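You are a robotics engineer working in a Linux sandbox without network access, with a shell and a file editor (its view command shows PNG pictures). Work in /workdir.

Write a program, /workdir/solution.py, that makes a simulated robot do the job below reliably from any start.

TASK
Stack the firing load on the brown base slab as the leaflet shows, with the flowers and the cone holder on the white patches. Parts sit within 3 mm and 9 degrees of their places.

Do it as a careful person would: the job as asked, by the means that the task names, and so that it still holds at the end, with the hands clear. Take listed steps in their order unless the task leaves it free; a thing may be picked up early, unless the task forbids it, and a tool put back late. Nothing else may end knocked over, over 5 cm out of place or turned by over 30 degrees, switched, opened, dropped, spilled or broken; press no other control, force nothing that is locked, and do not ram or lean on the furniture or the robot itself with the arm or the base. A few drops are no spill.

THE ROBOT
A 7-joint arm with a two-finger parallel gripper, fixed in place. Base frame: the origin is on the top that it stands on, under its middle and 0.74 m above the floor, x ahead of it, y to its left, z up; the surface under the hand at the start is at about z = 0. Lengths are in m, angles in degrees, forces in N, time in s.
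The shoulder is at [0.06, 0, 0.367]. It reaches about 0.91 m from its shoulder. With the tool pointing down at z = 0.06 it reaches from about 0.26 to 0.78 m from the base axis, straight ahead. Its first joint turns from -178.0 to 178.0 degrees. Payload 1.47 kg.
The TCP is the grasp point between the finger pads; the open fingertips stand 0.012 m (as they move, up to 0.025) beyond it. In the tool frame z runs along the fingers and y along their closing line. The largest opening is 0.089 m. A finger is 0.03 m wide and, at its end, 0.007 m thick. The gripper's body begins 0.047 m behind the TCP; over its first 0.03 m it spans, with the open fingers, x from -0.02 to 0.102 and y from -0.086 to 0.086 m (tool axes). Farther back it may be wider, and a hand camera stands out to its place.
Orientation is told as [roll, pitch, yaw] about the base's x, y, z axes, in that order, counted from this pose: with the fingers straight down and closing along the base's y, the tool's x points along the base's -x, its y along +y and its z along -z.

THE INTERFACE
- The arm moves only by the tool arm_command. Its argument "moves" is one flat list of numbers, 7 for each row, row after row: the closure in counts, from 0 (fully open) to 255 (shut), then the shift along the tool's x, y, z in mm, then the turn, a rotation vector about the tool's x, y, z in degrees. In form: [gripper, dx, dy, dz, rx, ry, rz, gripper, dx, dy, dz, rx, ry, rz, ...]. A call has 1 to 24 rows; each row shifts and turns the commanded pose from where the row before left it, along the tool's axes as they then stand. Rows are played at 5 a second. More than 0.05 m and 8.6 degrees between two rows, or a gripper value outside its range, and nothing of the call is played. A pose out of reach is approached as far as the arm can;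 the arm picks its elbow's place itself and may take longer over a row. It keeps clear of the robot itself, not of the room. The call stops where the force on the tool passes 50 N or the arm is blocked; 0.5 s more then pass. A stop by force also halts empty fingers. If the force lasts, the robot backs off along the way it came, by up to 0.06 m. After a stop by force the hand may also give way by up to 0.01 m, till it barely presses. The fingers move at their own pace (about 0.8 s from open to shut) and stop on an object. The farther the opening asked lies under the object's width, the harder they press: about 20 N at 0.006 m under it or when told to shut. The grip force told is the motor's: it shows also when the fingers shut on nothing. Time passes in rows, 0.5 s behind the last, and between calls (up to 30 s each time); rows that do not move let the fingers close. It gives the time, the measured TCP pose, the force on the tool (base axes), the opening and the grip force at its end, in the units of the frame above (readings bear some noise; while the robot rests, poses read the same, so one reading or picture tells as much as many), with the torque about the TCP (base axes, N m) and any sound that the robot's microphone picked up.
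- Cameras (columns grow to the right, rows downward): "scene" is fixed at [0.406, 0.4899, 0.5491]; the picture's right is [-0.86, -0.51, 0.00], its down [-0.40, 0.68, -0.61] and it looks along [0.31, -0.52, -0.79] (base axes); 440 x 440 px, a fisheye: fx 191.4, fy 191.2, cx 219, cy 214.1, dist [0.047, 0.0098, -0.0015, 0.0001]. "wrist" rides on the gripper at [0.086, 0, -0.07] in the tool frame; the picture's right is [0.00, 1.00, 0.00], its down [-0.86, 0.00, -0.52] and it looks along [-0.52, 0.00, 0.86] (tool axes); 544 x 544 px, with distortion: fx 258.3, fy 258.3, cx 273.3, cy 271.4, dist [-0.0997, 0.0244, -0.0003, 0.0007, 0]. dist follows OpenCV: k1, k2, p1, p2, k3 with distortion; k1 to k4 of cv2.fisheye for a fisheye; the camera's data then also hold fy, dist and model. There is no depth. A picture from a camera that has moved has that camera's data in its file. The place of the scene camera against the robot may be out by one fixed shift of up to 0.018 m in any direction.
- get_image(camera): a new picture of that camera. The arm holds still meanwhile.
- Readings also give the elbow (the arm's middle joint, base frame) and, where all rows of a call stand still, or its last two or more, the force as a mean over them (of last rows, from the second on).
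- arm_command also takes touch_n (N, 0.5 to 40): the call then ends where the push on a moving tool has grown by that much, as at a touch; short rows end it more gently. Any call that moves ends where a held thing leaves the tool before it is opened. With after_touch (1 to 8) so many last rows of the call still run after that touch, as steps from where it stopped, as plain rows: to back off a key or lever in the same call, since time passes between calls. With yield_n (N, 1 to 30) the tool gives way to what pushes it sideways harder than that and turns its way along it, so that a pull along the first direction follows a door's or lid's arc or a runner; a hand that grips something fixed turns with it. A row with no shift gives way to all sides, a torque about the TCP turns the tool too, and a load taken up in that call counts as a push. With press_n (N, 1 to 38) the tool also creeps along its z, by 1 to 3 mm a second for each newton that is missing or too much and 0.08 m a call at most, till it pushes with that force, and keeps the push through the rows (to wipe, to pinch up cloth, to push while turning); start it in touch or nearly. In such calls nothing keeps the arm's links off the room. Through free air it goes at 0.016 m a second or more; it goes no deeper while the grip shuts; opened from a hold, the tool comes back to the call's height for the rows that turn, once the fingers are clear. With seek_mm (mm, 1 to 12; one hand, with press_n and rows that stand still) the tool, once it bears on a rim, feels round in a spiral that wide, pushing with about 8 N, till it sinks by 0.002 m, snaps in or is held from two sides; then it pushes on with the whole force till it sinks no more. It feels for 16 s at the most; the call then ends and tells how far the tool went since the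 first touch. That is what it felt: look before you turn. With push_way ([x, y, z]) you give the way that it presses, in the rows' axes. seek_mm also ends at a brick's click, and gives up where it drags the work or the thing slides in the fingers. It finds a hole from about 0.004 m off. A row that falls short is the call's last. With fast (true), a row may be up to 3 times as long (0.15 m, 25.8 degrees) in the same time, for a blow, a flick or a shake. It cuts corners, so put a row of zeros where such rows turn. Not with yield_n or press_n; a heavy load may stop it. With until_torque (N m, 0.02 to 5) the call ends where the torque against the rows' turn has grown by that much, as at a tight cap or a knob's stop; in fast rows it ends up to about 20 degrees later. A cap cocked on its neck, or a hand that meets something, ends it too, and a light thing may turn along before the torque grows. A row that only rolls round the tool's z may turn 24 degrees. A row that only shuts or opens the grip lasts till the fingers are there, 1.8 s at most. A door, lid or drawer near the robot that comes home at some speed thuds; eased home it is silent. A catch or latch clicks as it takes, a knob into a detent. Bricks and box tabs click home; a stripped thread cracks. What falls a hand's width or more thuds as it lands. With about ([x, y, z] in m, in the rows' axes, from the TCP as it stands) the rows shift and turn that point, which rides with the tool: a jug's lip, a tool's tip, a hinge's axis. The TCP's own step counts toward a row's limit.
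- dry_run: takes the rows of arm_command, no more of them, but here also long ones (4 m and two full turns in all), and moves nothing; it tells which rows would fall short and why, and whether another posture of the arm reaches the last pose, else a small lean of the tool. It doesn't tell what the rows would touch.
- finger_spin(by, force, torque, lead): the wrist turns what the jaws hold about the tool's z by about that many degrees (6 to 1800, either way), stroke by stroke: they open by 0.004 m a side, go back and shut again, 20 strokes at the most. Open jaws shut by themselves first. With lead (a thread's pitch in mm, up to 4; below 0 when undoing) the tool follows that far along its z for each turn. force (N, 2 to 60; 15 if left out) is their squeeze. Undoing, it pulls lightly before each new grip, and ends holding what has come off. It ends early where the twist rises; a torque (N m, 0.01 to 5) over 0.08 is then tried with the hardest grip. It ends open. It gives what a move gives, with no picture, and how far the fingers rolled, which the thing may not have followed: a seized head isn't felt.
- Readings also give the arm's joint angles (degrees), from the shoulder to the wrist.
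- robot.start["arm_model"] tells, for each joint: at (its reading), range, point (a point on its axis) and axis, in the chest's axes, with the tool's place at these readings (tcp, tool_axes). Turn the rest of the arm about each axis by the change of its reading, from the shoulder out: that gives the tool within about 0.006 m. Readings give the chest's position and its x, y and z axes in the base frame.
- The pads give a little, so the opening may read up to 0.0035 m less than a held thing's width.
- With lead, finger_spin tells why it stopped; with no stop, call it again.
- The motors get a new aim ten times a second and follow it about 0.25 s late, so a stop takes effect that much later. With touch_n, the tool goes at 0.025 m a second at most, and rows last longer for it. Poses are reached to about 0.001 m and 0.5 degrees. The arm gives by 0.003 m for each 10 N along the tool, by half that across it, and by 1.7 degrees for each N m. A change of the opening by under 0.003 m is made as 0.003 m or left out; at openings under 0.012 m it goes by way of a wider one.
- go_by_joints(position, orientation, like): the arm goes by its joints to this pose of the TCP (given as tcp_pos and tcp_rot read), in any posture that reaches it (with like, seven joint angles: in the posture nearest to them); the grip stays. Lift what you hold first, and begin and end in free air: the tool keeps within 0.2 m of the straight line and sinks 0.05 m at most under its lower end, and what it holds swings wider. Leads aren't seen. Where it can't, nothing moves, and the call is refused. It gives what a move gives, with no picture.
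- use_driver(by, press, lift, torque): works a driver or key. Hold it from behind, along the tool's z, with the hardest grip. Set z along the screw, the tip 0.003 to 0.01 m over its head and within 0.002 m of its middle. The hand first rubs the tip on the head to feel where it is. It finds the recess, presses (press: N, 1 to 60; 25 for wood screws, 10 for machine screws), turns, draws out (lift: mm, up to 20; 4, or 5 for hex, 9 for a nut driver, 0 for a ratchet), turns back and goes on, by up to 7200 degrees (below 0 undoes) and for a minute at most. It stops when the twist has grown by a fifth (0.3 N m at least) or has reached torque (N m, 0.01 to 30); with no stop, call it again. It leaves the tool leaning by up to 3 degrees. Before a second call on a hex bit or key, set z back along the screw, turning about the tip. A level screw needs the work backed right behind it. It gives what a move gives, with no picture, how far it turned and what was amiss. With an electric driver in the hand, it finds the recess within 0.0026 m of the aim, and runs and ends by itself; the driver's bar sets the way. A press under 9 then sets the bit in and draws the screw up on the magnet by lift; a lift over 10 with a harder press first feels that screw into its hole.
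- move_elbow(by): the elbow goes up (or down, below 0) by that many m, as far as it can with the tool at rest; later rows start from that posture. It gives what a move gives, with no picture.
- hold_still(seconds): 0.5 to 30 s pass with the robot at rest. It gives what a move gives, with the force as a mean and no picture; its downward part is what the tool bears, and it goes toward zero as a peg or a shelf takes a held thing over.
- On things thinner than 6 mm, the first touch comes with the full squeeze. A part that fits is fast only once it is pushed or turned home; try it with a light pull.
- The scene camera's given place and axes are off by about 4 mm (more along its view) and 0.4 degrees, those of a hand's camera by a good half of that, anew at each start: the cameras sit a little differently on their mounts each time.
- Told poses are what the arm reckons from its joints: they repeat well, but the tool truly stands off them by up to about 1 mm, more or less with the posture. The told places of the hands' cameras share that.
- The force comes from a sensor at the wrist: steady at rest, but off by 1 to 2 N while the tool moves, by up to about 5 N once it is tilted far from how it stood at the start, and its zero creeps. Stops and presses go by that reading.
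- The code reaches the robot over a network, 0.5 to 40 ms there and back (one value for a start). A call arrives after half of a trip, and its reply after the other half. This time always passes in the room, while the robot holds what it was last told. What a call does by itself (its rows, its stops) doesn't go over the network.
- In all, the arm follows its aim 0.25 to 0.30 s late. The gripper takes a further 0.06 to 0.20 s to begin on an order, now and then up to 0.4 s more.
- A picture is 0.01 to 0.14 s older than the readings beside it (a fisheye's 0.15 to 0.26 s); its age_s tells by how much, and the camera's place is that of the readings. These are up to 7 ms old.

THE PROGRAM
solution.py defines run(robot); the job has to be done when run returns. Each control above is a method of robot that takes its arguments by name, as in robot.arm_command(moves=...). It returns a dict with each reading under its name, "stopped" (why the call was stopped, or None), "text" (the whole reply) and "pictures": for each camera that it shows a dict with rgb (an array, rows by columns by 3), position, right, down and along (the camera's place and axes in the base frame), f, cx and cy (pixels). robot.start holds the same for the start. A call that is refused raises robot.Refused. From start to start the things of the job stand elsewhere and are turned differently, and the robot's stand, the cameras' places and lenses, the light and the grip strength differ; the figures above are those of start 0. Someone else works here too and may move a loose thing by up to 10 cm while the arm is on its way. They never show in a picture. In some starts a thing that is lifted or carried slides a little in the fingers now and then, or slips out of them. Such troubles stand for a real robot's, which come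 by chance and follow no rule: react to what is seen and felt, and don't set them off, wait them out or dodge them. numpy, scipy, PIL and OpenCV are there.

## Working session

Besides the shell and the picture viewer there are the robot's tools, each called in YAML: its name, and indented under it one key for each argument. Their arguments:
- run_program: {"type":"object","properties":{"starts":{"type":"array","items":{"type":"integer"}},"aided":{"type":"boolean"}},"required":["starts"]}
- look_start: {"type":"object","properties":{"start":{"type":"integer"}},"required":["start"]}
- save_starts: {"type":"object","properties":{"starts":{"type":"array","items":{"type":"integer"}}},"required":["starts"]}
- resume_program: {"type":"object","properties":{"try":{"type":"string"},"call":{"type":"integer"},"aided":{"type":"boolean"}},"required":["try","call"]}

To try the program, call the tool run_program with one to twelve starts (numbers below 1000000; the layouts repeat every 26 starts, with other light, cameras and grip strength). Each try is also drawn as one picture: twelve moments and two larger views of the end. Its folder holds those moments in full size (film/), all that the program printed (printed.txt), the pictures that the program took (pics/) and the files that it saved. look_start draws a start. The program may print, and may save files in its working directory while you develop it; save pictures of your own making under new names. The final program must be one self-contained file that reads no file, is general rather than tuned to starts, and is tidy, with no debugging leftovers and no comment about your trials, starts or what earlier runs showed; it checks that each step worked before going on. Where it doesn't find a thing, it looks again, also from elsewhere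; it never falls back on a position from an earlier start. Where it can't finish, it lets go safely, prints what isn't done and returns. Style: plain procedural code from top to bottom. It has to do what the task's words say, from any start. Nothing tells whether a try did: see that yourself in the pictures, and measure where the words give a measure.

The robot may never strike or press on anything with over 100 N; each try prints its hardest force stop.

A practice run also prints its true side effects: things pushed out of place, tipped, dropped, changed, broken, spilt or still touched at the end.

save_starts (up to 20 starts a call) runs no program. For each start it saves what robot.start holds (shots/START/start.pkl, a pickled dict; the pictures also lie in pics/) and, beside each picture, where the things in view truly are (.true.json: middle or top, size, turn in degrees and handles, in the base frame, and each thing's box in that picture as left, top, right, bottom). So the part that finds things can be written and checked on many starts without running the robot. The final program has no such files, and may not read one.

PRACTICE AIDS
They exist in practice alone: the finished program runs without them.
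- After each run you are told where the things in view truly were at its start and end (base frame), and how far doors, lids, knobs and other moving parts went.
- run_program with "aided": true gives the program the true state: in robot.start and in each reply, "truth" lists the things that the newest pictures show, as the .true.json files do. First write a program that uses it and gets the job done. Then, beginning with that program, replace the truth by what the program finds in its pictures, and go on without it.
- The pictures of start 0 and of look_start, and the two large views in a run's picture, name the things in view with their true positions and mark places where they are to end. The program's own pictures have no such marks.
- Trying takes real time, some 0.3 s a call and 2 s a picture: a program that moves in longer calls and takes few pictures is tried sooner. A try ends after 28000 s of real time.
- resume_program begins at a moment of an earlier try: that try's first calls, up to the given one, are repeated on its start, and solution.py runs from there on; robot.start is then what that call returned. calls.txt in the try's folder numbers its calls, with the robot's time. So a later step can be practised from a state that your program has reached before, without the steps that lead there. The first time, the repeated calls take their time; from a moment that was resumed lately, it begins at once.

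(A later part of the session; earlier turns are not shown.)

```bash
cd /workdir; ls; ls dev; wc -l dev/p*.py; cat dev/p1_geometry.py
```

```text
dev
pics
runs
shots
solution.py
start0
__pycache__
build.sh
cal.pkl
data.py
ed.py
kin.py
lib.py
main.py
mont.py
p1_geometry.py
p2_vision.py
p3_arm.py
p4_look.py
p5_job.py
runlog.py
short.sh
t_ba.py
t_cal.py
t_cmp.py
t_hand.py
t_hand2.py
t_leaf.py
t_plan.py
t_shape.py
t_sight.py
t_why.py
tr.sh
vis.py
wrap.py
  199 dev/p1_geometry.py
  365 dev/p2_vision.py
  176 dev/p3_arm.py
  125 dev/p4_look.py
  357 dev/p5_job.py
 1222 total
"""Stack the kiln firing load on the base slab, as the leaflet shows.

Lengths are in mm and angles in degrees; poses are 4 x 4 matrices in the base frame.
Every thing is modelled as a few convex pieces, which serve to find it in the wrist
camera's pictures and to keep the hand clear of it.
"""
import cv2
import numpy as np
from scipy.ndimage import gaussian_filter1d
from scipy.spatial import ConvexHull
from scipy.spatial.transform import Rotation


# ------------------------------------------------------------------ poses

def turn(axis, degrees):
    """Rotation matrices about the x, y or z axis."""
    i, j = {'x': (1, 2), 'y': (2, 0), 'z': (0, 1)}[axis]
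    angles = np.radians(degrees)
    rotation = np.zeros(angles.shape + (3, 3)) + np.eye(3)
    rotation[..., i, i] = rotation[..., j, j] = np.cos(angles)
    rotation[..., j, i], rotation[..., i, j] = np.sin(angles), -np.sin(angles)
    return rotation


def frame(place=(0, 0, 0), rotation=np.eye(3)):
    pose = np.zeros(np.broadcast_shapes(np.shape(place)[:-1], rotation.shape[:-2]) + (4, 4))
    pose[..., :3, :3], pose[..., :3, 3], pose[..., 3, 3] = rotation, place, 1
    return pose


def nudge(change):
    """The pose made of a shift and a rotation vector."""
    return frame(change[:3], Rotation.from_rotvec(np.radians(change[3:6])).as_matrix())


def raised(pose, height):
    return frame((0, 0, height)) @ pose


def carry(pose, points):
    return np.asarray(points) @ pose[..., :3, :3].swapaxes(-1, -2) + pose[..., None, :3, 3]


def bearing(way):
    return np.degrees(np.arctan2(way[..., 1], way[..., 0]))


def heading(pose):
    return bearing(pose[..., :3, 1]) - 90


def tilt(pose):
    return np.degrees(np.arccos(np.clip(pose[..., 2, 2], -1, 1)))


def wrapped(degrees):
    return (degrees + 180) % 360 - 180


def grid(*axes):
    return np.stack(np.meshgrid(*axes, indexing='ij'), -1).reshape(-1, len(axes)).astype(float)


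# ------------------------------------------------------------------ the things

def ring(radius, z, x=0, y=0, corners=20):
    angles = np.radians(90 + np.arange(corners) * 360 / corners)
    return np.c_[x + radius * np.cos(angles), y + radius * np.sin(angles), np.full(corners, z)]


def rod(radius, low, high, x=0, y=0, taper=0):
    return np.r_[ring(radius, low, x, y), ring(radius - taper, high, x, y)]


def block(length, width, low, high, x=0, y=0):
    return grid([x - length / 2, x + length / 2], [y - width / 2, y + width / 2], [low, high])


def chamfered(length, width, height, chamfer):
    return np.r_[block(length - 2 * chamfer, width, 0, height), block(length, width - 2 * chamfer, 0, height)]


def piece(colour, corners, slack=0):
    """A convex piece; slack is how far its true outline may stray from these corners."""
    flat = np.ptp(corners[:, 2]) == 0
    return dict(colour=colour, corners=corners, slack=slack, flat=flat,
                faces=None if flat else ConvexHull(corners).equations)


def prop_shape(height):
    return [piece('clay', rod(12.5, 0, height - 0.5)), piece('clay', rod(6.5, height - 1, height + 17.6, taper=1.6))]


def flower_shape(colour, radius, height):
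    head = np.r_[ring(8, 15), ring(radius, 23), ring(0.7 * radius, height - 3), ring(5, height)]
    return [piece(colour, rod(16, 0, 13.3)), piece(colour, head, slack=3)]


def cone_shape(colour):
    levels = [ring(radius, z, corners=3) for radius, z in ((9.3, 0), (9.3, 26), (2.4, 58.2))]
    return [piece(colour, np.vstack(levels))]


def bulk(*solids):
    """Pieces that the hand must keep clear of, but that are not looked for in pictures."""
    return [piece(None, corners) for corners in solids]


PINS = [(0, 50), (-72, -47), (72, -47)]
SOCKETS = [(-29, -2.1), (0, -2.1), (29, -2.1)]
RACK = [(180, -114.5, 12), (250, -114.5, 12), (320, -114.5, 12)]
RAILS = [(-250, -83, 24), (-250, 83, 24)]
LEAFLET_LEAN = turn('x', -27)
SHAPES = {
    'robot': bulk(block(274, 350, 0, 100, y=41), rod(65, 0, 420, x=60)),
    'mat': [piece('grey', block(840, 330, 0, 12))] + bulk(
        block(182, 40, 0, 20, 250, -113),
        *[block(12, 112, 0, 24, x, y) for x in (-294, -206) for y in (-83, 83)],
        *[rod(6, 0, 22, x, y) for x in (180, 265, 350) for y in (49, 123)]),
    'leaflet': [piece('white', block(420, 2, 0, 297) @ LEAFLET_LEAN.T)] + bulk(
        *[block(426, 195 - y, 0, 2 * y + 15, y=(195 + y) / 2 - 2) for y in range(0, 130, 5)]),
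    'slab': [piece('brown', block(188.4, 138.6, 0, 18)),
             piece('white', block(92.2, 32.2, 18, 18, y=-42)), piece('white', ring(21.2, 18, 55, 28))]
            + [piece('clay', rod(5.25, 18, 26, *pin, taper=0.6)) for pin in PINS],
    'board': [piece('clay', chamfered(179.8, 133.6, 9, 8))] + [piece('white', ring(21.2, 9, x, 18)) for x in (-54, 54)],
    'holder': [piece('red', chamfered(86, 26, 14.5, 3))] + [piece('red', ring(10.3, 14.5, *at, 3)) for at in SOCKETS],
    'tall prop': prop_shape(70),
    'short prop': prop_shape(52),
    'rose': flower_shape('pink', 20, 36),
    'dahlia': flower_shape('olive', 22, 31),
    'peony': flower_shape('purple', 20.5, 36),
    'green cone': cone_shape('green'),
    'white cone': cone_shape('white'),
    'blue cone': cone_shape('blue'),
}
FLOWERS = ('rose', 'dahlia', 'peony')
FLAT = ('mat', 'slab', 'board')
LOAD = ['board'] * 2 + ['tall prop', 'short prop'] * 3 + ['holder', 'green cone', 'white cone', 'blue cone', *FLOWERS]
RAIL = 12
RACK_DEPTH, SOCKET_DEPTH = 8, 11


def family(kind):
    return 'flower' if kind in FLOWERS else kind.split()[-1]


def corners_of(kind):
    return np.vstack([part['corners'] for part in SHAPES[kind]])


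def showing(thing):
    """The pieces of a thing that are not sunk in a socket."""
    if not thing.get('sunk'):
        return SHAPES[thing['kind']]
    return [dict(part, corners=np.maximum(part['corners'], (-np.inf, -np.inf, thing['sunk'])))
            for part in SHAPES[thing['kind']]]


def middle(thing):
    return carry(thing['pose'], [[0, 0, corners_of(thing['kind'])[:, 2].max() / 2]])[0]


# ------------------------------------------------------------------ the map of heights

CELL, MAP_CORNER, MAP_SIZE = 2, np.array([-300, -1000]), (1000, 700)


def paint(image, cells, value):
    cv2.fillConvexPoly(image, cv2.convexHull(np.round(16 * cells).astype(np.int32)), value, shift=4)


def lookup(image, pixels):
    columns = np.clip(pixels[..., 0] + 0.5, 0, image.shape[1] - 1).astype(int)
    rows = np.clip(pixels[..., 1] + 0.5, 0, image.shape[0] - 1).astype(int)
    return image[rows, columns]


def painted_heights(solids):
    heights = np.zeros(MAP_SIZE, np.int16)
    for corners in sorted(solids, key=lambda corners: corners[:, 2].max()):
        paint(heights, (corners[:, :2] - MAP_CORNER) / CELL, round(corners[:, 2].max()))
    return heights


def height_map(things):
    """How high these things reach; the leaning leaflet counts by the steps behind its face."""
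    return painted_heights([carry(thing['pose'], part['corners']) for thing in things
                            for part in SHAPES[thing['kind']][thing['kind'] == 'leaflet':]])


def ground_map(things):
    """The heights of the tops that something can stand on."""
    return painted_heights([carry(thing['pose'], SHAPES[thing['kind']][0]['corners'])
                            for thing in things if thing['kind'] in FLAT])


def height_at(heights, points):
    return lookup(heights, (points[..., :2] - MAP_CORNER) / CELL)
```

```bash
cd /workdir; cat dev/p2_vision.py
```

```text
# ------------------------------------------------------------------ pictures

# Each colour runs from its shaded to its lit tone, on a scale where the mat is (100, 100, 100).
PALETTE = {
    'unseen': ((12, 12, 12), (38, 37, 37)),
    'grey': ((56, 54, 52), (122, 122, 122)),
    'white': ((142, 135, 128), (255, 258, 260)),
    'clay': ((76, 63, 43), (220, 200, 163)),
    'table': ((92, 74, 55), (190, 169, 146)),
    'wood': ((75, 55, 35), (160, 125, 92)),
    'brown': ((85, 57, 38), (160, 117, 85)),
    'red': ((55, 24, 17), (160, 90, 71)),
    'pink': ((30, 17, 16), (150, 117, 118)),
    'olive': ((40, 32, 12), (165, 145, 90)),
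    'purple': ((14, 10, 18), (120, 105, 146)),
    'green': ((47, 57, 39), (161, 211, 178)),
    'blue': ((46, 52, 60), (151, 189, 243)),
}
LABEL = {name: index for index, name in enumerate(PALETTE)}
IN_SHADE = np.array([LABEL[{'white': 'grey', 'clay': 'table', 'brown': 'wood'}.get(name, name)] for name in PALETTE])
HAND_ROW = 450


def tones(rgb):
    """Two hues and the lightness, each scaled by its usual scatter."""
    mix = np.array([[50, 0, 2], [-50, 40, 2], [0, -40, 2]], np.float32)
    return np.log(np.asarray(rgb, np.float32) + 6) @ mix


def label_colours(rgb):
    seen = tones(cv2.GaussianBlur(rgb, (0, 0), 0.8))
    distances = []
    for shaded, lit in tones(list(PALETTE.values())):
        span, offset = lit - shaded, seen - shaded
        offset -= np.clip(offset @ (span / (span @ span)), 0, 1)[..., None] * span
        distances.append(np.einsum('ijk,ijk->ij', offset, offset))
    labels = np.argmin(distances, 0).astype(np.uint8)
    labels[HAND_ROW:] = labels[[0, -1]] = labels[:, [0, -1]] = LABEL['unseen']
    return labels


def project(view, points):
    local = (points - view['pose'][:3, 3]) @ view['pose'][:3, :3]
    depth = np.maximum(local[..., 2], 1)
    x, y = local[..., 0] / depth, local[..., 1] / depth
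    k1, k2, p1, p2, k3 = view['dist']
    r2 = np.minimum(x * x + y * y, 4)
    radial = 1 + r2 * (k1 + r2 * (k2 + r2 * k3))
    return np.stack([x * radial + 2 * p1 * x * y + p2 * (r2 + 2 * x * x),
                     y * radial + 2 * p2 * x * y + p1 * (r2 + 2 * y * y)], -1) * view['focal'] + view['centre']


def corrected(view, mount):
    """The view with the camera's measured mounting error taken out."""
    return dict(view, pose=view['told'] @ nudge(mount))


def make_view(picture, mount):
    axes = np.array([picture['right'], picture['down'], picture['along']], float).T
    told = frame(1000 * np.array(picture['position']), Rotation.from_matrix(axes).as_matrix())
    view = dict(rgb=np.asarray(picture['rgb'], np.float32), told=told, dist=picture['dist'],
                focal=np.array([picture['f'], picture['fy']]), centre=np.array([picture['cx'], picture['cy']]))
    return corrected(view, mount)


def mat_colours(view, mat):
    """The colours in which a view shows spots all over the mat, above the fingers."""
    pixels = project(view, carry(mat, grid(np.arange(-410, 411, 10), np.arange(-155, 156, 10), [12])))
    return lookup(view['rgb'], pixels[((pixels > 0) & (pixels < (540, 310))).all(1)])


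def develop(view, mat, grey):
    """Balance a view's colours on the mat's grey and label its pixels."""
    spots = mat_colours(view, mat) / grey
    spots = spots[np.ptp(np.log(spots + 0.05), axis=1) < 0.08]
    exposure = np.clip(np.median(spots), 0.75, 1.3) if len(spots) > 40 else 1
    balanced = (view['rgb'] * (100 / exposure / grey)).astype(np.float32)
    view['labels'] = label_colours(balanced)
    view['contrast'] = balanced @ np.array([[2, 0, 0.33], [-2, 2, 0.33], [0, -2, 0.33]], np.float32)
    return view


def screened(view, things):
    """The view with the solid pieces that may hide something in it."""
    return dict(view, screens=[part['faces'] @ np.linalg.inv(thing['pose']) for thing in things
                               for part in SHAPES[thing['kind']] if thing['kind'] in LOAD and not part['flat']])


def votes(views, points, label):
    """The share of the views that show these points in a colour."""
    labels = np.array([lookup(view['labels'], project(view, points)) for view in views])
    return (labels == label).sum(0) / np.maximum((labels != LABEL['unseen']).sum(0), min(2, len(views)))


# ------------------------------------------------------------------ fitting outlines

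def pierces(faces, eye, points, within=np.inf):
    """Whether the lines of sight meet a convex piece, within a share of their way to these points."""
    slope = (points - eye) @ faces[:, :3].T + 1e-9
    reach = -(faces[:, :3] @ eye + faces[:, 3]) / slope
    return np.where(slope < 0, reach, 0).max(1) < np.where(slope > 0, reach, within).min(1)


def outline(shape, pose, view):
    """Points on a thing's outline in a view, each with its direction, colour label, slack and flatness."""
    camera = np.linalg.inv(pose) @ view['pose']
    found = [np.zeros((0, 9))]
    for part in shape:
        local = (part['corners'] - camera[:3, 3]) @ camera[:3, :3]
        sight = local.mean(0) / np.linalg.norm(local.mean(0))
        if not part['colour'] or sight[2] < 0.2 or (local @ sight).min() < 5:
            continue
        local = local @ Rotation.align_vectors([[0, 0, 1]], [sight])[0].as_matrix().T
        order = cv2.convexHull((1000 * local[:, :2] / local[:, 2:]).astype(np.float32), returnPoints=False)[:, 0]
        starts = part['corners'][order]
        sides = np.roll(starts, -1, 0) - starts
        lengths = np.linalg.norm(sides, axis=1)
        ends = np.cumsum(lengths)
        along = (np.arange(48) + 0.5) * ends[-1] / 48
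        side = np.searchsorted(ends, along)
        ways = sides[side] / lengths[side, None]
        points = starts[side] + ways * (along - ends[side] + lengths[side])[:, None]
        clear = np.ones(len(points), bool)
        for other in shape:
            if other is not part and other['colour'] == part['colour'] and not (part['flat'] or other['flat']):
                clear &= ~pierces(other['faces'], camera[:3, 3], points)
        traits = [LABEL[part['colour']], part['slack'], part['flat']]
        found.append(np.c_[points, ways, np.tile(traits, (48, 1))][clear])
    return np.vstack(found)


def match_outline(shape, pose, view, reach):
    """Seek the picture's edges within reach (mm) of the outline; also count the points in sight."""
    samples = outline(shape, pose, view)
    points = carry(pose, samples[:, :3])
    pixels = project(view, points)
    in_sight = lookup(view['labels'], pixels) != LABEL['unseen']
    for faces in view.get('screens', ()):
        in_sight &= ~pierces(faces, view['pose'][:3, 3], points, 0.98)
    if not in_sight.any():
        return None
    samples, points, pixels = samples[in_sight], points[in_sight], pixels[in_sight]
    ways = project(view, points + 0.1 * samples[:, 3:6] @ pose[:3, :3].T) - pixels
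    ways /= np.linalg.norm(ways, axis=1, keepdims=True) + 1e-9
    outward = ways[:, ::-1] * (1, -1)
    scale = view['focal'][0] / np.linalg.norm(points - view['pose'][:3, 3], axis=1)
    window = np.clip((reach + 2 * samples[:, 7]) * scale, 1.5, 25)
    steps = np.arange(-np.ceil(window.max()) - 3, np.ceil(window.max()) + 3.1, 0.5)
    lines = pixels[:, None] + steps[:, None] * outward[:, None]
    profile = sum(cv2.remap(view['contrast'], (lines + shift * ways[:, None]).astype(np.float32), None,
                            cv2.INTER_LINEAR, borderMode=cv2.BORDER_REPLICATE) for shift in (-1, 0, 1)) / 3
    slope = np.linalg.norm(gaussian_filter1d(profile, 1.6, axis=1, order=1), axis=2)
    labels = lookup(view['labels'], lines)
    own = np.maximum(labels == samples[:, 6:7], 0.5 * (labels == IN_SHADE[samples[:, 6:7].astype(int)]))
    inner, outer = np.maximum(own[:, :-12], own[:, 2:-10]), own[:, 12:]
    distinct = np.where(outer < inner, 1, 0.3)
    before, peak, after = slope[:, 5:-7], slope[:, 6:-6], slope[:, 7:-5]
    steps = steps[6:-6]
    merit = (peak * (peak >= before) * (peak > after) * inner * distinct
             * (labels[:, 12:] != LABEL['unseen']) * np.maximum(1 - (steps / window[:, None]) ** 4, 0))
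    best = (np.arange(len(samples)), merit.argmax(1))
    offset = steps[best[1]] + 0.25 * (before - after)[best] / np.minimum((before - 2 * peak + after)[best], -1e-6)
    hit = merit[best] > 0.8
    firm = samples[:, 7] == 0
    worth = firm * inner[best] * np.maximum(distinct[best], samples[:, 8])
    return dict(points=samples[hit, :3], edges=(pixels + offset[:, None] * outward)[hit], outward=outward[hit],
                spread=(0.35 + (reach / 6 + samples[:, 7]) * scale)[hit], worth=worth[hit], in_sight=firm.sum())


def misses(match, pose, view):
    offsets = project(view, carry(pose, match['points'])) - match['edges']
    return (offsets * match['outward']).sum(1) / match['spread']


def solve(errors, values, play):
    """Robust Gauss-Newton steps; play is how far each value is expected to lie from zero."""
    free = np.flatnonzero(play)
    for _ in range(3):
        now = errors(values)
        slopes = np.array([errors(values + 0.01 * np.eye(len(values))[i]) - now for i in free]).T / 0.01
        weighted = slopes.T / (1 + now ** 2)
        values[free] -= np.linalg.solve(weighted @ slopes + np.diag(play[free] ** -2.0),
                                        weighted @ now + values[free] / play[free] ** 2)
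    return values


def fit(thing, views, play=(20, 20, 0, 0, 0, 20), pivot=None, reaches=(8, 4, 1.5, 1)):
    """The thing moved onto its outline in the views, within play about a pivot.

    Its support is the share of the outline that the pictures bear out.
    """
    pivot = frame(middle(thing)) if pivot is None else pivot
    shape, held = showing(thing), np.linalg.inv(pivot) @ thing['pose']
    change = np.zeros(6)
    for reach in reaches:
        pairs = [(match_outline(shape, pivot @ nudge(change) @ held, view, reach), view) for view in views]
        pairs = [(match, view) for match, view in pairs if match]
        if not pairs:
            return dict(thing, support=0, in_sight=0)

        def errors(values):
            moved = pivot @ nudge(values) @ held
            return np.concatenate([misses(match, moved, view) for match, view in pairs])
        change = solve(errors, change, np.array(play, float))
    borne_out = (abs(errors(change)) < 1.5) * np.concatenate([match['worth'] for match, _ in pairs])
    in_sight = sum(match['in_sight'] for match, _ in pairs)
    return dict(thing, pose=pivot @ nudge(change) @ held, support=borne_out.sum() / max(in_sight, 12), in_sight=in_sight)


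def calibrate(slab, views):
    """The camera's mounting error that makes all views agree on the slab."""
    def sights(values):
        return [(slab['pose'] @ nudge(values[6:]), corrected(view, values[:6])) for view in views]

    def errors(values):
        return np.concatenate([misses(match, *sight) for match, sight in zip(matches, sights(values)) if match])

    values = np.zeros(12)
    for reach in (10, 5, 2, 1):
        matches = [match_outline(SHAPES['slab'], *sight, reach) for sight in sights(values)]
        values = solve(errors, values, np.array([4, 4, 4, 0.5, 0.5, 0.5, 20, 20, 0.3, 0.2, 0.2, 10]))
    return values[:6]


# ------------------------------------------------------------------ finding things

def find_mat(views):
    """The grey mat's pose, or None; which of its long sides faces the leaflet stays open."""
    plane = grid(np.arange(-400, 1200, 10), np.arange(-1100, 1100, 10), [12]).reshape(160, 220, 3)
    casts = np.array([0, 0.07, 0.14, 0.21])
    grey, seen = np.zeros((2, 160, 220, len(casts)), np.float32)
    for view in views:
        pixels = project(view, plane)
        colours = lookup(view['rgb'], pixels) + 6
        lightness = colours.mean(-1, keepdims=True)
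        visible = ((pixels > 0) & (pixels < (543, HAND_ROW))).all(-1, keepdims=True) & (lightness > 60)
        grey += visible * (abs(np.log(colours[..., :1] / colours[..., 2:]) - casts) < 0.07) * (lightness < 170)
        seen += visible
    greyness = grey / np.maximum(seen, 1)
    best, pose = 0.3, None
    for angle in range(0, 180, 2):
        u, v, _ = abs(grid(np.arange(-500, 501, 10), np.arange(-500, 501, 10), [0]) @ turn('z', angle)).T
        inside, rim = (u < 420) & (v < 165), (u < 445) & (v < 190)
        pattern = inside / inside.sum() - (rim & ~inside) / (rim & ~inside).sum()
        score = cv2.filter2D(greyness, -1, pattern.reshape(101, 101), borderType=cv2.BORDER_CONSTANT).max(-1)
        if score.max() > best:
            best, pose = score.max(), frame(plane.reshape(-1, 3)[score.argmax()] * (1, 1, 0), turn('z', angle))
    return pose


def mat_grey(views, mat):
    spots = np.vstack([mat_colours(view, mat) for view in views])
    warmth = (spots[:, 0] + 6) / (spots[:, 2] + 6)
    return np.median(spots[warmth < np.median(warmth)], 0)


def find_leaflet(views, mat):
    """The mat with its y toward the leaflet behind one of its long sides, and that leaflet; or None."""
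    inside = grid(np.linspace(-200, 200, 9), [0], np.linspace(10, 287, 5)) @ LEAFLET_LEAN.T
    beside = grid([-220, 220], [0], np.linspace(10, 287, 12)) @ LEAFLET_LEAN.T
    places = grid(np.arange(-200, 201, 5), [180, 190, 200], [0])
    mats = mat @ frame(rotation=turn('z', [0, 180]))
    poses = mats[:, None] @ frame(places)
    score = (votes(views, carry(poses, inside), LABEL['white']).mean(-1)
             - votes(views, carry(poses, beside), LABEL['white']).mean(-1))
    side, place = np.unravel_index(score.argmax(), score.shape)
    if score.max() < 0.2:
        return None
    leaflet = fit(dict(kind='leaflet', pose=poses[side, place]), views, reaches=(15, 8, 4))
    return [dict(kind='mat', pose=mats[side]), leaflet]


# Per family: the turns about the upright that look different, the heights at which its
# colour is sought, and its tilt when it lies on its side.
LOOKS = {
    'slab': (range(0, 360, 8), [18], None),
    'board': (range(0, 360, 8), [9], None),
    'holder': (range(0, 360, 10), [12], None),
    'prop': ([0], [24, 36, 48], 90),
    'flower': ([0], [20], 70),
    'cone': (range(0, 120, 20), [15, 28], 90),
}


def footprint_pattern(kind, attitude, cell):
    """A filter that answers to a thing's colour where it covers the ground, and to none around it."""
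    reach = int(np.abs(carry(attitude, corners_of(kind))[:, :2]).max() / cell) + 4
    own, covered = np.zeros((2, 2 * reach + 1, 2 * reach + 1), np.uint8)
    for part in SHAPES[kind]:
        if part['colour']:
            cells = carry(attitude, part['corners'] * (0.9, 0.9, 1))[:, :2] / cell + reach
            paint(own, cells, int(part['colour'] == SHAPES[kind][0]['colour']))
            paint(covered, cells, 1)
    other = cv2.dilate(covered, np.ones((7, 7))) - own
    return own / own.sum() - 0.8 * other / other.sum()


def resting(kind, rotation):
    """The pose with this rotation in which a thing rests on z = 0, its middle over the origin."""
    corners = corners_of(kind)
    shift = -rotation @ (0, 0, corners[:, 2].max() / 2)
    shift[2] = -(corners @ rotation.T)[:, 2].min()
    return frame(shift, rotation)


def guesses(kind, views, mat, known):
    """The poses on or beside the mat in which the views' colours suggest a thing of this kind."""
    cell = 3
    spots = carry(mat, grid(np.arange(-300, 331, cell), np.arange(-600, 661, cell), [0])[:, [1, 0, 2]])
    spots = spots.reshape(211, 421, 3)
    spots[..., 2] = height_at(ground_map(known), spots) + (RAIL if kind == 'board' else 0)
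    colour = SHAPES[kind][0]['colour']
    taken = [thing for thing in known if thing['kind'] == 'robot'
             or any(part['colour'] == colour for part in SHAPES[thing['kind']])]
    vacant = height_at(cv2.dilate(height_map(taken), np.ones((3, 3))), spots) == 0
    yaws, levels, lying_tilt = LOOKS[family(kind)]
    ways = [(turn('z', yaws), levels)]
    if lying_tilt:
        ways.append((turn('z', range(0, 360, 20)) @ turn('x', lying_tilt), [min(levels[0], 14)]))
    for rotations, levels in ways:
        shares = np.min([votes(views, spots + (0, 0, level), LABEL[colour]) for level in levels], 0) ** 2 * vacant
        attitudes = [resting(kind, rotation) for rotation in rotations]
        scores = np.array([cv2.filter2D(shares, -1, footprint_pattern(kind, attitude, cell)) for attitude in attitudes])
        peaks = scores.max(0)
        for _ in range(14 if family(kind) == 'prop' else 3):
            row, column = np.unravel_index(peaks.argmax(), peaks.shape)
            if peaks[row, column] < 0.12:
                break
            cv2.circle(peaks, (int(column), int(row)), 25 if kind in FLAT else 6, 0, -1)
            for index in np.flatnonzero(scores[:, row, column] >= 0.85 * scores[:, row, column].max()):
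                yield dict(kind=kind, pose=frame(spots[row, column], mat[:3, :3]) @ attitudes[index])
    if family(kind) == 'cone':
        yield from (dict(kind=kind, pose=mat @ frame(socket), sunk=RACK_DEPTH) for socket in RACK)


def upright(thing):
    return tilt(thing['pose']) < 20


def likelihood(thing):
    """How well a fitted thing is borne out, counting that most things stand upright."""
    return thing['support'] + 0.1 * upright(thing)


def overlap(thing, other):
    gap = middle(thing) - middle(other)
    if thing['kind'] == other['kind'] == 'board':
        return np.hypot(*gap[:2]) < 100 and abs(gap[2]) < 20
    return other['kind'] not in FLAT and np.hypot(*gap[:2]) < 21 and abs(gap[2]) < 40


def find_things(kinds, views, mat, known):
    """The likeliest things of these kinds, one for each entry, that stand apart from the known ones."""
    kinds, found = list(kinds), []
    for group in (['slab'], ['board'], sorted(set(LOAD) - {'board'})):
        sightings = [fit(guess, views, play=(10, 10, 0, 0, 0, 20), reaches=(10, 5, 2.5))
                     for kind in group if kind in kinds for guess in guesses(kind, views, mat, known + found)]
        for thing in sorted(sightings, key=likelihood, reverse=True):
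            if (thing['kind'] in kinds and likelihood(thing) > 0.4
                    and not any(overlap(thing, other) for other in known + found)):
                kinds.remove(thing['kind'])
                found.append(thing)
    return found
```

```bash
cd /workdir; cat dev/p3_arm.py; cat dev/p4_look.py
```

```text
# ------------------------------------------------------------------ the arm and the hand

DOWN = np.diag([-1.0, 1, -1])
LINKS = np.array([(60, 0, 367), (0, 0, 0), (0, 0, 293), (52.5, 0, 0), (-77.5, 0, 342.5), (0, 0, 0), (-76, 0, 97)])
JOINT_LOW, JOINT_HIGH = np.array([(-170, -110, -170, 25, -170, -90, -360), (170, 112, 170, 175, 170, 172, 360)])
CAMERA = np.array([86, 0, -70])
OPEN = 89


def attitude(yaw, pitch):
    """The tool's rotation; a pitch above 0 lowers the camera's side of the hand."""
    return turn('z', yaw) @ turn('y', -np.asarray(pitch)) @ DOWN


def chain(joints):
    """The tool's poses for rows of joint angles, and each joint's place and axis."""
    place, rotation, places, axes = np.zeros((len(joints), 3)), np.eye(3)[None], [], []
    for link, axis, angles in zip(LINKS, 'zyzyzyz', joints.T):
        place = place + rotation @ link
        rotation = rotation @ turn(axis, angles)
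        places.append(place)
        axes.append(rotation[..., 'xyz'.index(axis)])
    return frame(place + 150 * rotation[..., 2], rotation * (-1, -1, 1)), np.stack(places, 1), np.stack(axes, 1)


def postures(poses, like=None):
    """Joint angles for tool poses, with the elbow up or like the given ones, and whether they reach them."""
    joints = np.tile([0.0, 35, 0, 80, 0, 63, 0] if like is None else like, (len(poses), 1))
    if like is None:
        joints[:, 0] = bearing(poses[:, :3, 3] - LINKS[0])
        joints[:, 6] = wrapped(joints[:, 0] - heading(poses) + 180)
    swivel = joints[:, 2].copy()
    for settling in np.arange(45) >= 33:
        tools, places, axes = chain(joints)
        twist = Rotation.from_matrix(poses[:, :3, :3] @ tools[:, :3, :3].swapaxes(1, 2)).as_rotvec()
        error = np.c_[poses[:, :3, 3] - tools[:, :3, 3], 300 * twist]
        slopes = np.radians(np.concatenate([np.cross(axes, tools[:, None, :3, 3] - places), 300 * axes], 2))
        drift = np.outer(0 if settling else 0.3 * (swivel - joints[:, 2]), np.eye(7)[2])[..., None]
        step = drift + slopes @ np.linalg.solve(slopes.swapaxes(1, 2) @ slopes + (0.03 if settling else 0.3) * np.eye(6),
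                                                error[..., None] - slopes.swapaxes(1, 2) @ drift)
        step = step[..., 0] / np.maximum(abs(step).max(1) / 17, 1)
        joints = np.clip(joints + step, JOINT_LOW, JOINT_HIGH)
    joints[:, 6] = wrapped(joints[:, 6])
    return joints, np.linalg.norm(error, axis=1) < 0.5


def fingertip(opening):
    """How far the fingers stand out beyond the TCP."""
    return np.sqrt(55 ** 2 - (opening / 2 - 9) ** 2) - 30


def shell(low, high, spacing=13):
    points = grid(*[np.linspace(a, b, int((b - a) / spacing) + 2) for a, b in zip(low, high)])
    return points[((points == low) | (points == high)).any(1)]


HAND_BODY = np.vstack([shell((-20, -40, -77), (20, 40, -47)), shell((-38, -52, -150), (38, 52, -77), 20),
                       shell((60, -24, -110), (118, 24, -57)), shell((20, -20, -130), (90, 20, -85), 20),
                       shell((-66, -22, -125), (-25, 22, -77))])
ARM_GIRTH = 62 * np.r_[ring(1, 0, corners=8), ring(0.7, -0.7, corners=8), [(0, 0, -1)]]


def finger_points(opening, closed):
    """Points on the fingers, which sweep from an opening in to a closed width."""
    x, back, depth, side = grid([-15, -5, 5, 15], [0, 8, 17, 29, 41, 50, 60, 70], [0, 0.5, 1], [-1, 1]).T
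    y = closed / 2 + depth * ((opening - closed) / 2 + np.interp(back, (16, 17, 41, 70), (7.5, 11.5, 12, 41)))
    return np.c_[x, side * y, fingertip(closed) - back]


def arm_points(joints, riding):
    """Points on the forearm and the hand, lowered by a margin, and the points that ride with the tool."""
    tools, places, _ = chain(joints)
    forearm = places[:, 3:4] + np.linspace(0.3, 1, 5)[:, None] * (places[:, 5:6] - places[:, 3:4])
    spine = np.concatenate([forearm, places[:, 6:], carry(tools, [(0, 0, -190)])], 1)
    arm = (spine[:, :, None] + ARM_GIRTH).reshape(len(joints), -1, 3)
    return np.concatenate([arm - (0, 0, 8), carry(tools, HAND_BODY) - (0, 0, 6), carry(tools, riding)], 1)


def widened(heights, margin):
    return cv2.dilate(heights, cv2.getStructuringElement(cv2.MORPH_ELLIPSE, (2 * margin // CELL + 1,) * 2))


def is_clear(heights, points):
    return (points[..., 2] > height_at(heights, points)).all(-1)


def awkwardness(poses, obstacles, fingers):
    """How near tool poses bring the arm to its limits and to obstacles; infinite where they won't do."""
    joints, reached = postures(poses.reshape(-1, 4, 4))
    cost = np.where(reached & (abs(joints[:, 6]) < 168), 0, np.inf)
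    cost += np.maximum(abs(joints[:, 6]) - 140, 0) / 2 + np.maximum(abs(joints[:, 3] - 101) - 56, 0) * 2
    heights, points = height_map(obstacles), arm_points(joints, fingers)
    for margin, price in ((0, np.inf), (2, 60), (4, 30), (6, 15), (10, 8), (14, 4), (20, 2)):
        cost[~is_clear(widened(heights, margin), points)] += price
    return cost.reshape(poses.shape[:-2])


# ------------------------------------------------------------------ moving

def require(condition, trouble):
    if not condition:
        raise RuntimeError(trouble)


def distance(pose, other):
    return np.linalg.norm(pose[:3, 3] - other[:3, 3])


def note(job, reading, goal):
    """Take in the robot's reply to a move toward a goal, and notice when the hand has lost what it held.

    The tool scatters a little about the pose that the next rows start from, which is kept as the aim.
    """
    rotation = Rotation.from_euler('xyz', reading['tcp_rot'], degrees=True).as_matrix() @ DOWN
    tool = frame(1000 * np.array(reading['tcp_pos']), rotation)
    arrived = not reading.get('stopped') and abs((tool - goal) * (100, 100, 100, 1)).max() < 2
    job.update(tool=tool, aim=frame(0.7 * goal[:3, 3] + 0.3 * tool[:3, 3], goal[:3, :3]) if arrived else tool,
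               width=1000 * reading['width'], joints=np.array(reading['joint angles'], float),
               stopped=reading.get('stopped'))
    held = job['held']
    if held and (job['width'] < held['width'] / 3 or 'left' in (job['stopped'] or '')):
        job['held'] = None
        raise RuntimeError(f"the {held['kind']} slipped out of the fingers")


def set_opening(job, opening):
    job['grip'] = round(255 * (1 - min(opening / OPEN, 1)))
    note(job, job['robot'].arm_command(moves=[job['grip'], 0, 0, 0, 0, 0, 0]), job['aim'])


def glide(job, goal, step=45, **options):
    """Move the tool straight toward a pose; tells whether something stopped it."""
    change = np.linalg.inv(job['aim']) @ goal
    shift, twist = change[:3, 3], Rotation.from_matrix(change[:3, :3]).as_rotvec(degrees=True)
    count = int(max(np.linalg.norm(shift) / step, np.linalg.norm(twist) / 8)) + 1
    rows = np.array([[job['grip'], *shift @ nudge(np.r_[0, 0, 0, twist * row / count])[:3, :3] / count, *twist / count]
                     for row in range(count)])
    for first in range(0, count, 24):
        note(job, job['robot'].arm_command(moves=rows[first:first + 24].ravel().tolist(), **options), goal)
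        if job['stopped']:
            return True
    return False


def reach_for(job, goal, **options):
    stopped = glide(job, goal, **options)
    require(not stopped and distance(job['tool'], goal) < 6, 'the hand did not get where it was sent')


def travel(job, goal):
    """Go up as far as needed, across by the joints, and down to a pose."""
    if abs((job['aim'] - goal) * (100, 100, 100, 1)).max() < 15:
        return reach_for(job, goal)
    riding = finger_points(job['width'], job['width'])
    if job['held']:
        corners = corners_of(job['held']['kind'])
        riding = np.r_[riding, carry(np.linalg.inv(job['held']['grasp']), shell(corners.min(0), corners.max(0), 25))]
    heights = np.maximum(widened(height_map(apart_from(job, job['held'])), 24), 90) + 24
    lifts = np.maximum(np.arange(100, 520, 20)[:, None] - (job['tool'][2, 3], goal[2, 3]), 0)
    starts, ends = frame(lifts[:, :1] * (0, 0, 1)) @ job['aim'], frame(lifts[:, 1:] * (0, 0, 1)) @ goal
    for start, end, first, start_reached, last, end_reached in zip(starts, ends, *postures(starts, job['joints']),
                                                                   *postures(ends)):
        if start_reached and end_reached and is_clear(heights, arm_points(np.linspace(first, last, 50), riding)).all():
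            break
    else:
        raise RuntimeError('there is no clear way for the arm')
    if distance(start, job['aim']) > 1:
        reach_for(job, start)
    orientation = Rotation.from_matrix(end[:3, :3] @ DOWN).as_euler('xyz', degrees=True)
    note(job, job['robot'].go_by_joints(position=(end[:3, 3] / 1000).tolist(), orientation=orientation.tolist(),
                                        like=last.tolist()), end)
    require(not job['stopped'], 'the arm was stopped on its way')
    if distance(end, goal) > 1:
        reach_for(job, goal)


# ------------------------------------------------------------------ looking

def snap(job):
    view = make_view(job['robot'].get_image(camera='wrist')['pictures']['wrist'], job['mount'])
    return develop(view, job['mat'], job['grey']) if job['grey'] is not None else view


def look_at(job, point, stand_off, yaw, pitch):
    """A picture of a point, with the hand as near to this yaw and pitch as it can safely be."""
    turns = grid(np.arange(-180, 180, 15), np.arange(-50, 45, 9))
    rotations = attitude(yaw + turns[:, 0], turns[:, 1])
    poses = frame(point - rotations @ (CAMERA + stand_off * turn('y', -14)[:, 2]), rotations)
    cost = abs(turns[:, 0]) / 3 + abs(turns[:, 1] - pitch)
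    cost += 3 * awkwardness(poses, job['things'], finger_points(OPEN, OPEN) + (0, 0, 20))
    for index in np.argsort(cost)[:4]:
        require(np.isfinite(cost[index]), 'there is no place to look from')
        try:
            travel(job, poses[index])
            return snap(job)
        except job['robot'].Refused:
            continue
    raise RuntimeError('there is no way to a place to look from')


def find_workplace(job):
    """Sweep the table from high up till the mat and the leaflet are found."""
    job['things'], job['grey'], views = [dict(kind='robot', pose=np.eye(4))], None, []
    reach_for(job, raised(job['aim'], 440 - job['aim'][2, 3]))
    for sweep in ((50, 0, -50), (-80, -25, 25, 80)):
        for azimuth in sweep:
            travel(job, frame(turn('z', azimuth) @ (500, 0, 460) + (60, 0, 0), attitude(azimuth + 180, -18)))
            views.append(snap(job))
        mat = find_mat(views)
        if mat is not None:
            grey = mat_grey(views, mat)
            fixtures = find_leaflet([develop(view, mat, grey) for view in views], mat)
            if fixtures:
                fixtures[0] = fit(fixtures[0], views, reaches=(15, 8, 4, 2))
                job.update(things=job['things'] + fixtures, mat=fixtures[0]['pose'], grey=grey)
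                return views
    raise RuntimeError('the mat and the leaflet are not to be seen')


def measure_mount(job, slab, far_views):
    """Turn the camera round over the slab, at two heights, to learn how it sits on the hand."""
    views, (x, y, _) = [], slab['pose'][:3, 3]
    for turned, height in ((-135, 150), (-45, 95), (45, 150), (135, 95)):
        travel(job, frame((x, y, height), attitude(bearing(slab['pose'][:3, 3] - LINKS[0]) + 180 + turned, 0)))
        views.append(snap(job))
    mount = calibrate(slab, [screened(view, job['things']) for view in views + far_views])
    seen = fit(slab, [corrected(view, mount) for view in views])
    require(seen['support'] > 0.5, 'the slab is not where it was seen')
    job['mount'], slab['pose'] = mount, seen['pose']
    for thing in filter(is_loose, job['things']):
        thing['pose'] = refit(job, thing, [corrected(view, mount) for view in far_views])['pose']


def rests_on(thing, base):
    return 'base' in thing and (thing['base'] is base or rests_on(thing['base'], base))


def apart_from(job, thing):
    return [other for other in job['things'] if other is not thing and not rests_on(other, thing)]


def update(job, thing, pose):
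    """Give a thing a new pose, and let what stands on it follow."""
    change = pose @ np.linalg.inv(thing['pose'])
    for other in job['things']:
        if other is thing or rests_on(other, thing):
            other['pose'] = change @ other['pose']


def is_loose(thing):
    return thing['kind'] in LOAD and 'base' not in thing


def refit(job, thing, views):
    """A resting thing as these views show it past the others; round ones keep their yaw."""
    spin = 0 if family(thing['kind']) in ('prop', 'flower') and upright(thing) else 2
    others = [other for other in job['things'] if other is not thing]
    return fit(thing, [screened(view, others) for view in views], play=(4, 4, 0, 0, 0, spin), reaches=(6, 4, 2.5, 1.5, 1))


def confirm(job, thing, views):
    """Bring a thing's pose up to date from the views; tells whether it is there, or else hidden."""
    seen = refit(job, thing, views)
    hidden, there = seen['in_sight'] <= 20, seen['support'] > 0.35
    if there and not hidden:
        update(job, thing, seen['pose'])
    return there or hidden


def survey(job):
    """Find all that is not yet stacked; look from more places while something is missing."""
    tours = ([(-250, 0), (-50, -70), (80, 80), (220, -90), (420, -30), (310, 150)],
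             [(480, 120), (250, 240), (480, -140), (150, -120), (-100, 120), (-400, -60)])
    stacked = [thing for thing in job['things'] if 'base' in thing]
    known = [thing for thing in job['things'] if not is_loose(thing) and thing['kind'] != 'slab'
             or any(rests_on(other, thing) for other in stacked)]
    wanted = ['slab'] + LOAD
    for thing in known:
        if thing['kind'] in wanted:
            wanted.remove(thing['kind'])
    views = []
    for side, tour in zip((90, 0), tours):
        views += [look_at(job, carry(job['mat'], [(*spot, 12)])[0], 370, heading(job['mat']) + side, -14)
                  for spot in tour]
        found = find_things(wanted, views, job['mat'], known)
        job['things'] = known + found
        if len(found) == len(wanted):
            break
    return views


def study(job, thing):
    """Look at a thing closely from three sides to see how it rests."""
    facing = bearing(thing['pose'][:3, 3] - LINKS[0]) + 180
    views = [look_at(job, middle(thing), 190, facing + turned, 22) for turned in (-110, 0, 110)]
    found = find_things([thing['kind']], views, job['mat'], apart_from(job, thing))
    require(found, f"the {thing['kind']} is not where it was seen")
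    lean = 0 if upright(found[0]) else 8
    thing.update(fit(found[0], views, play=(4, 4, lean / 4, lean, lean, 5), reaches=(4, 2, 1)), studied=True)
```

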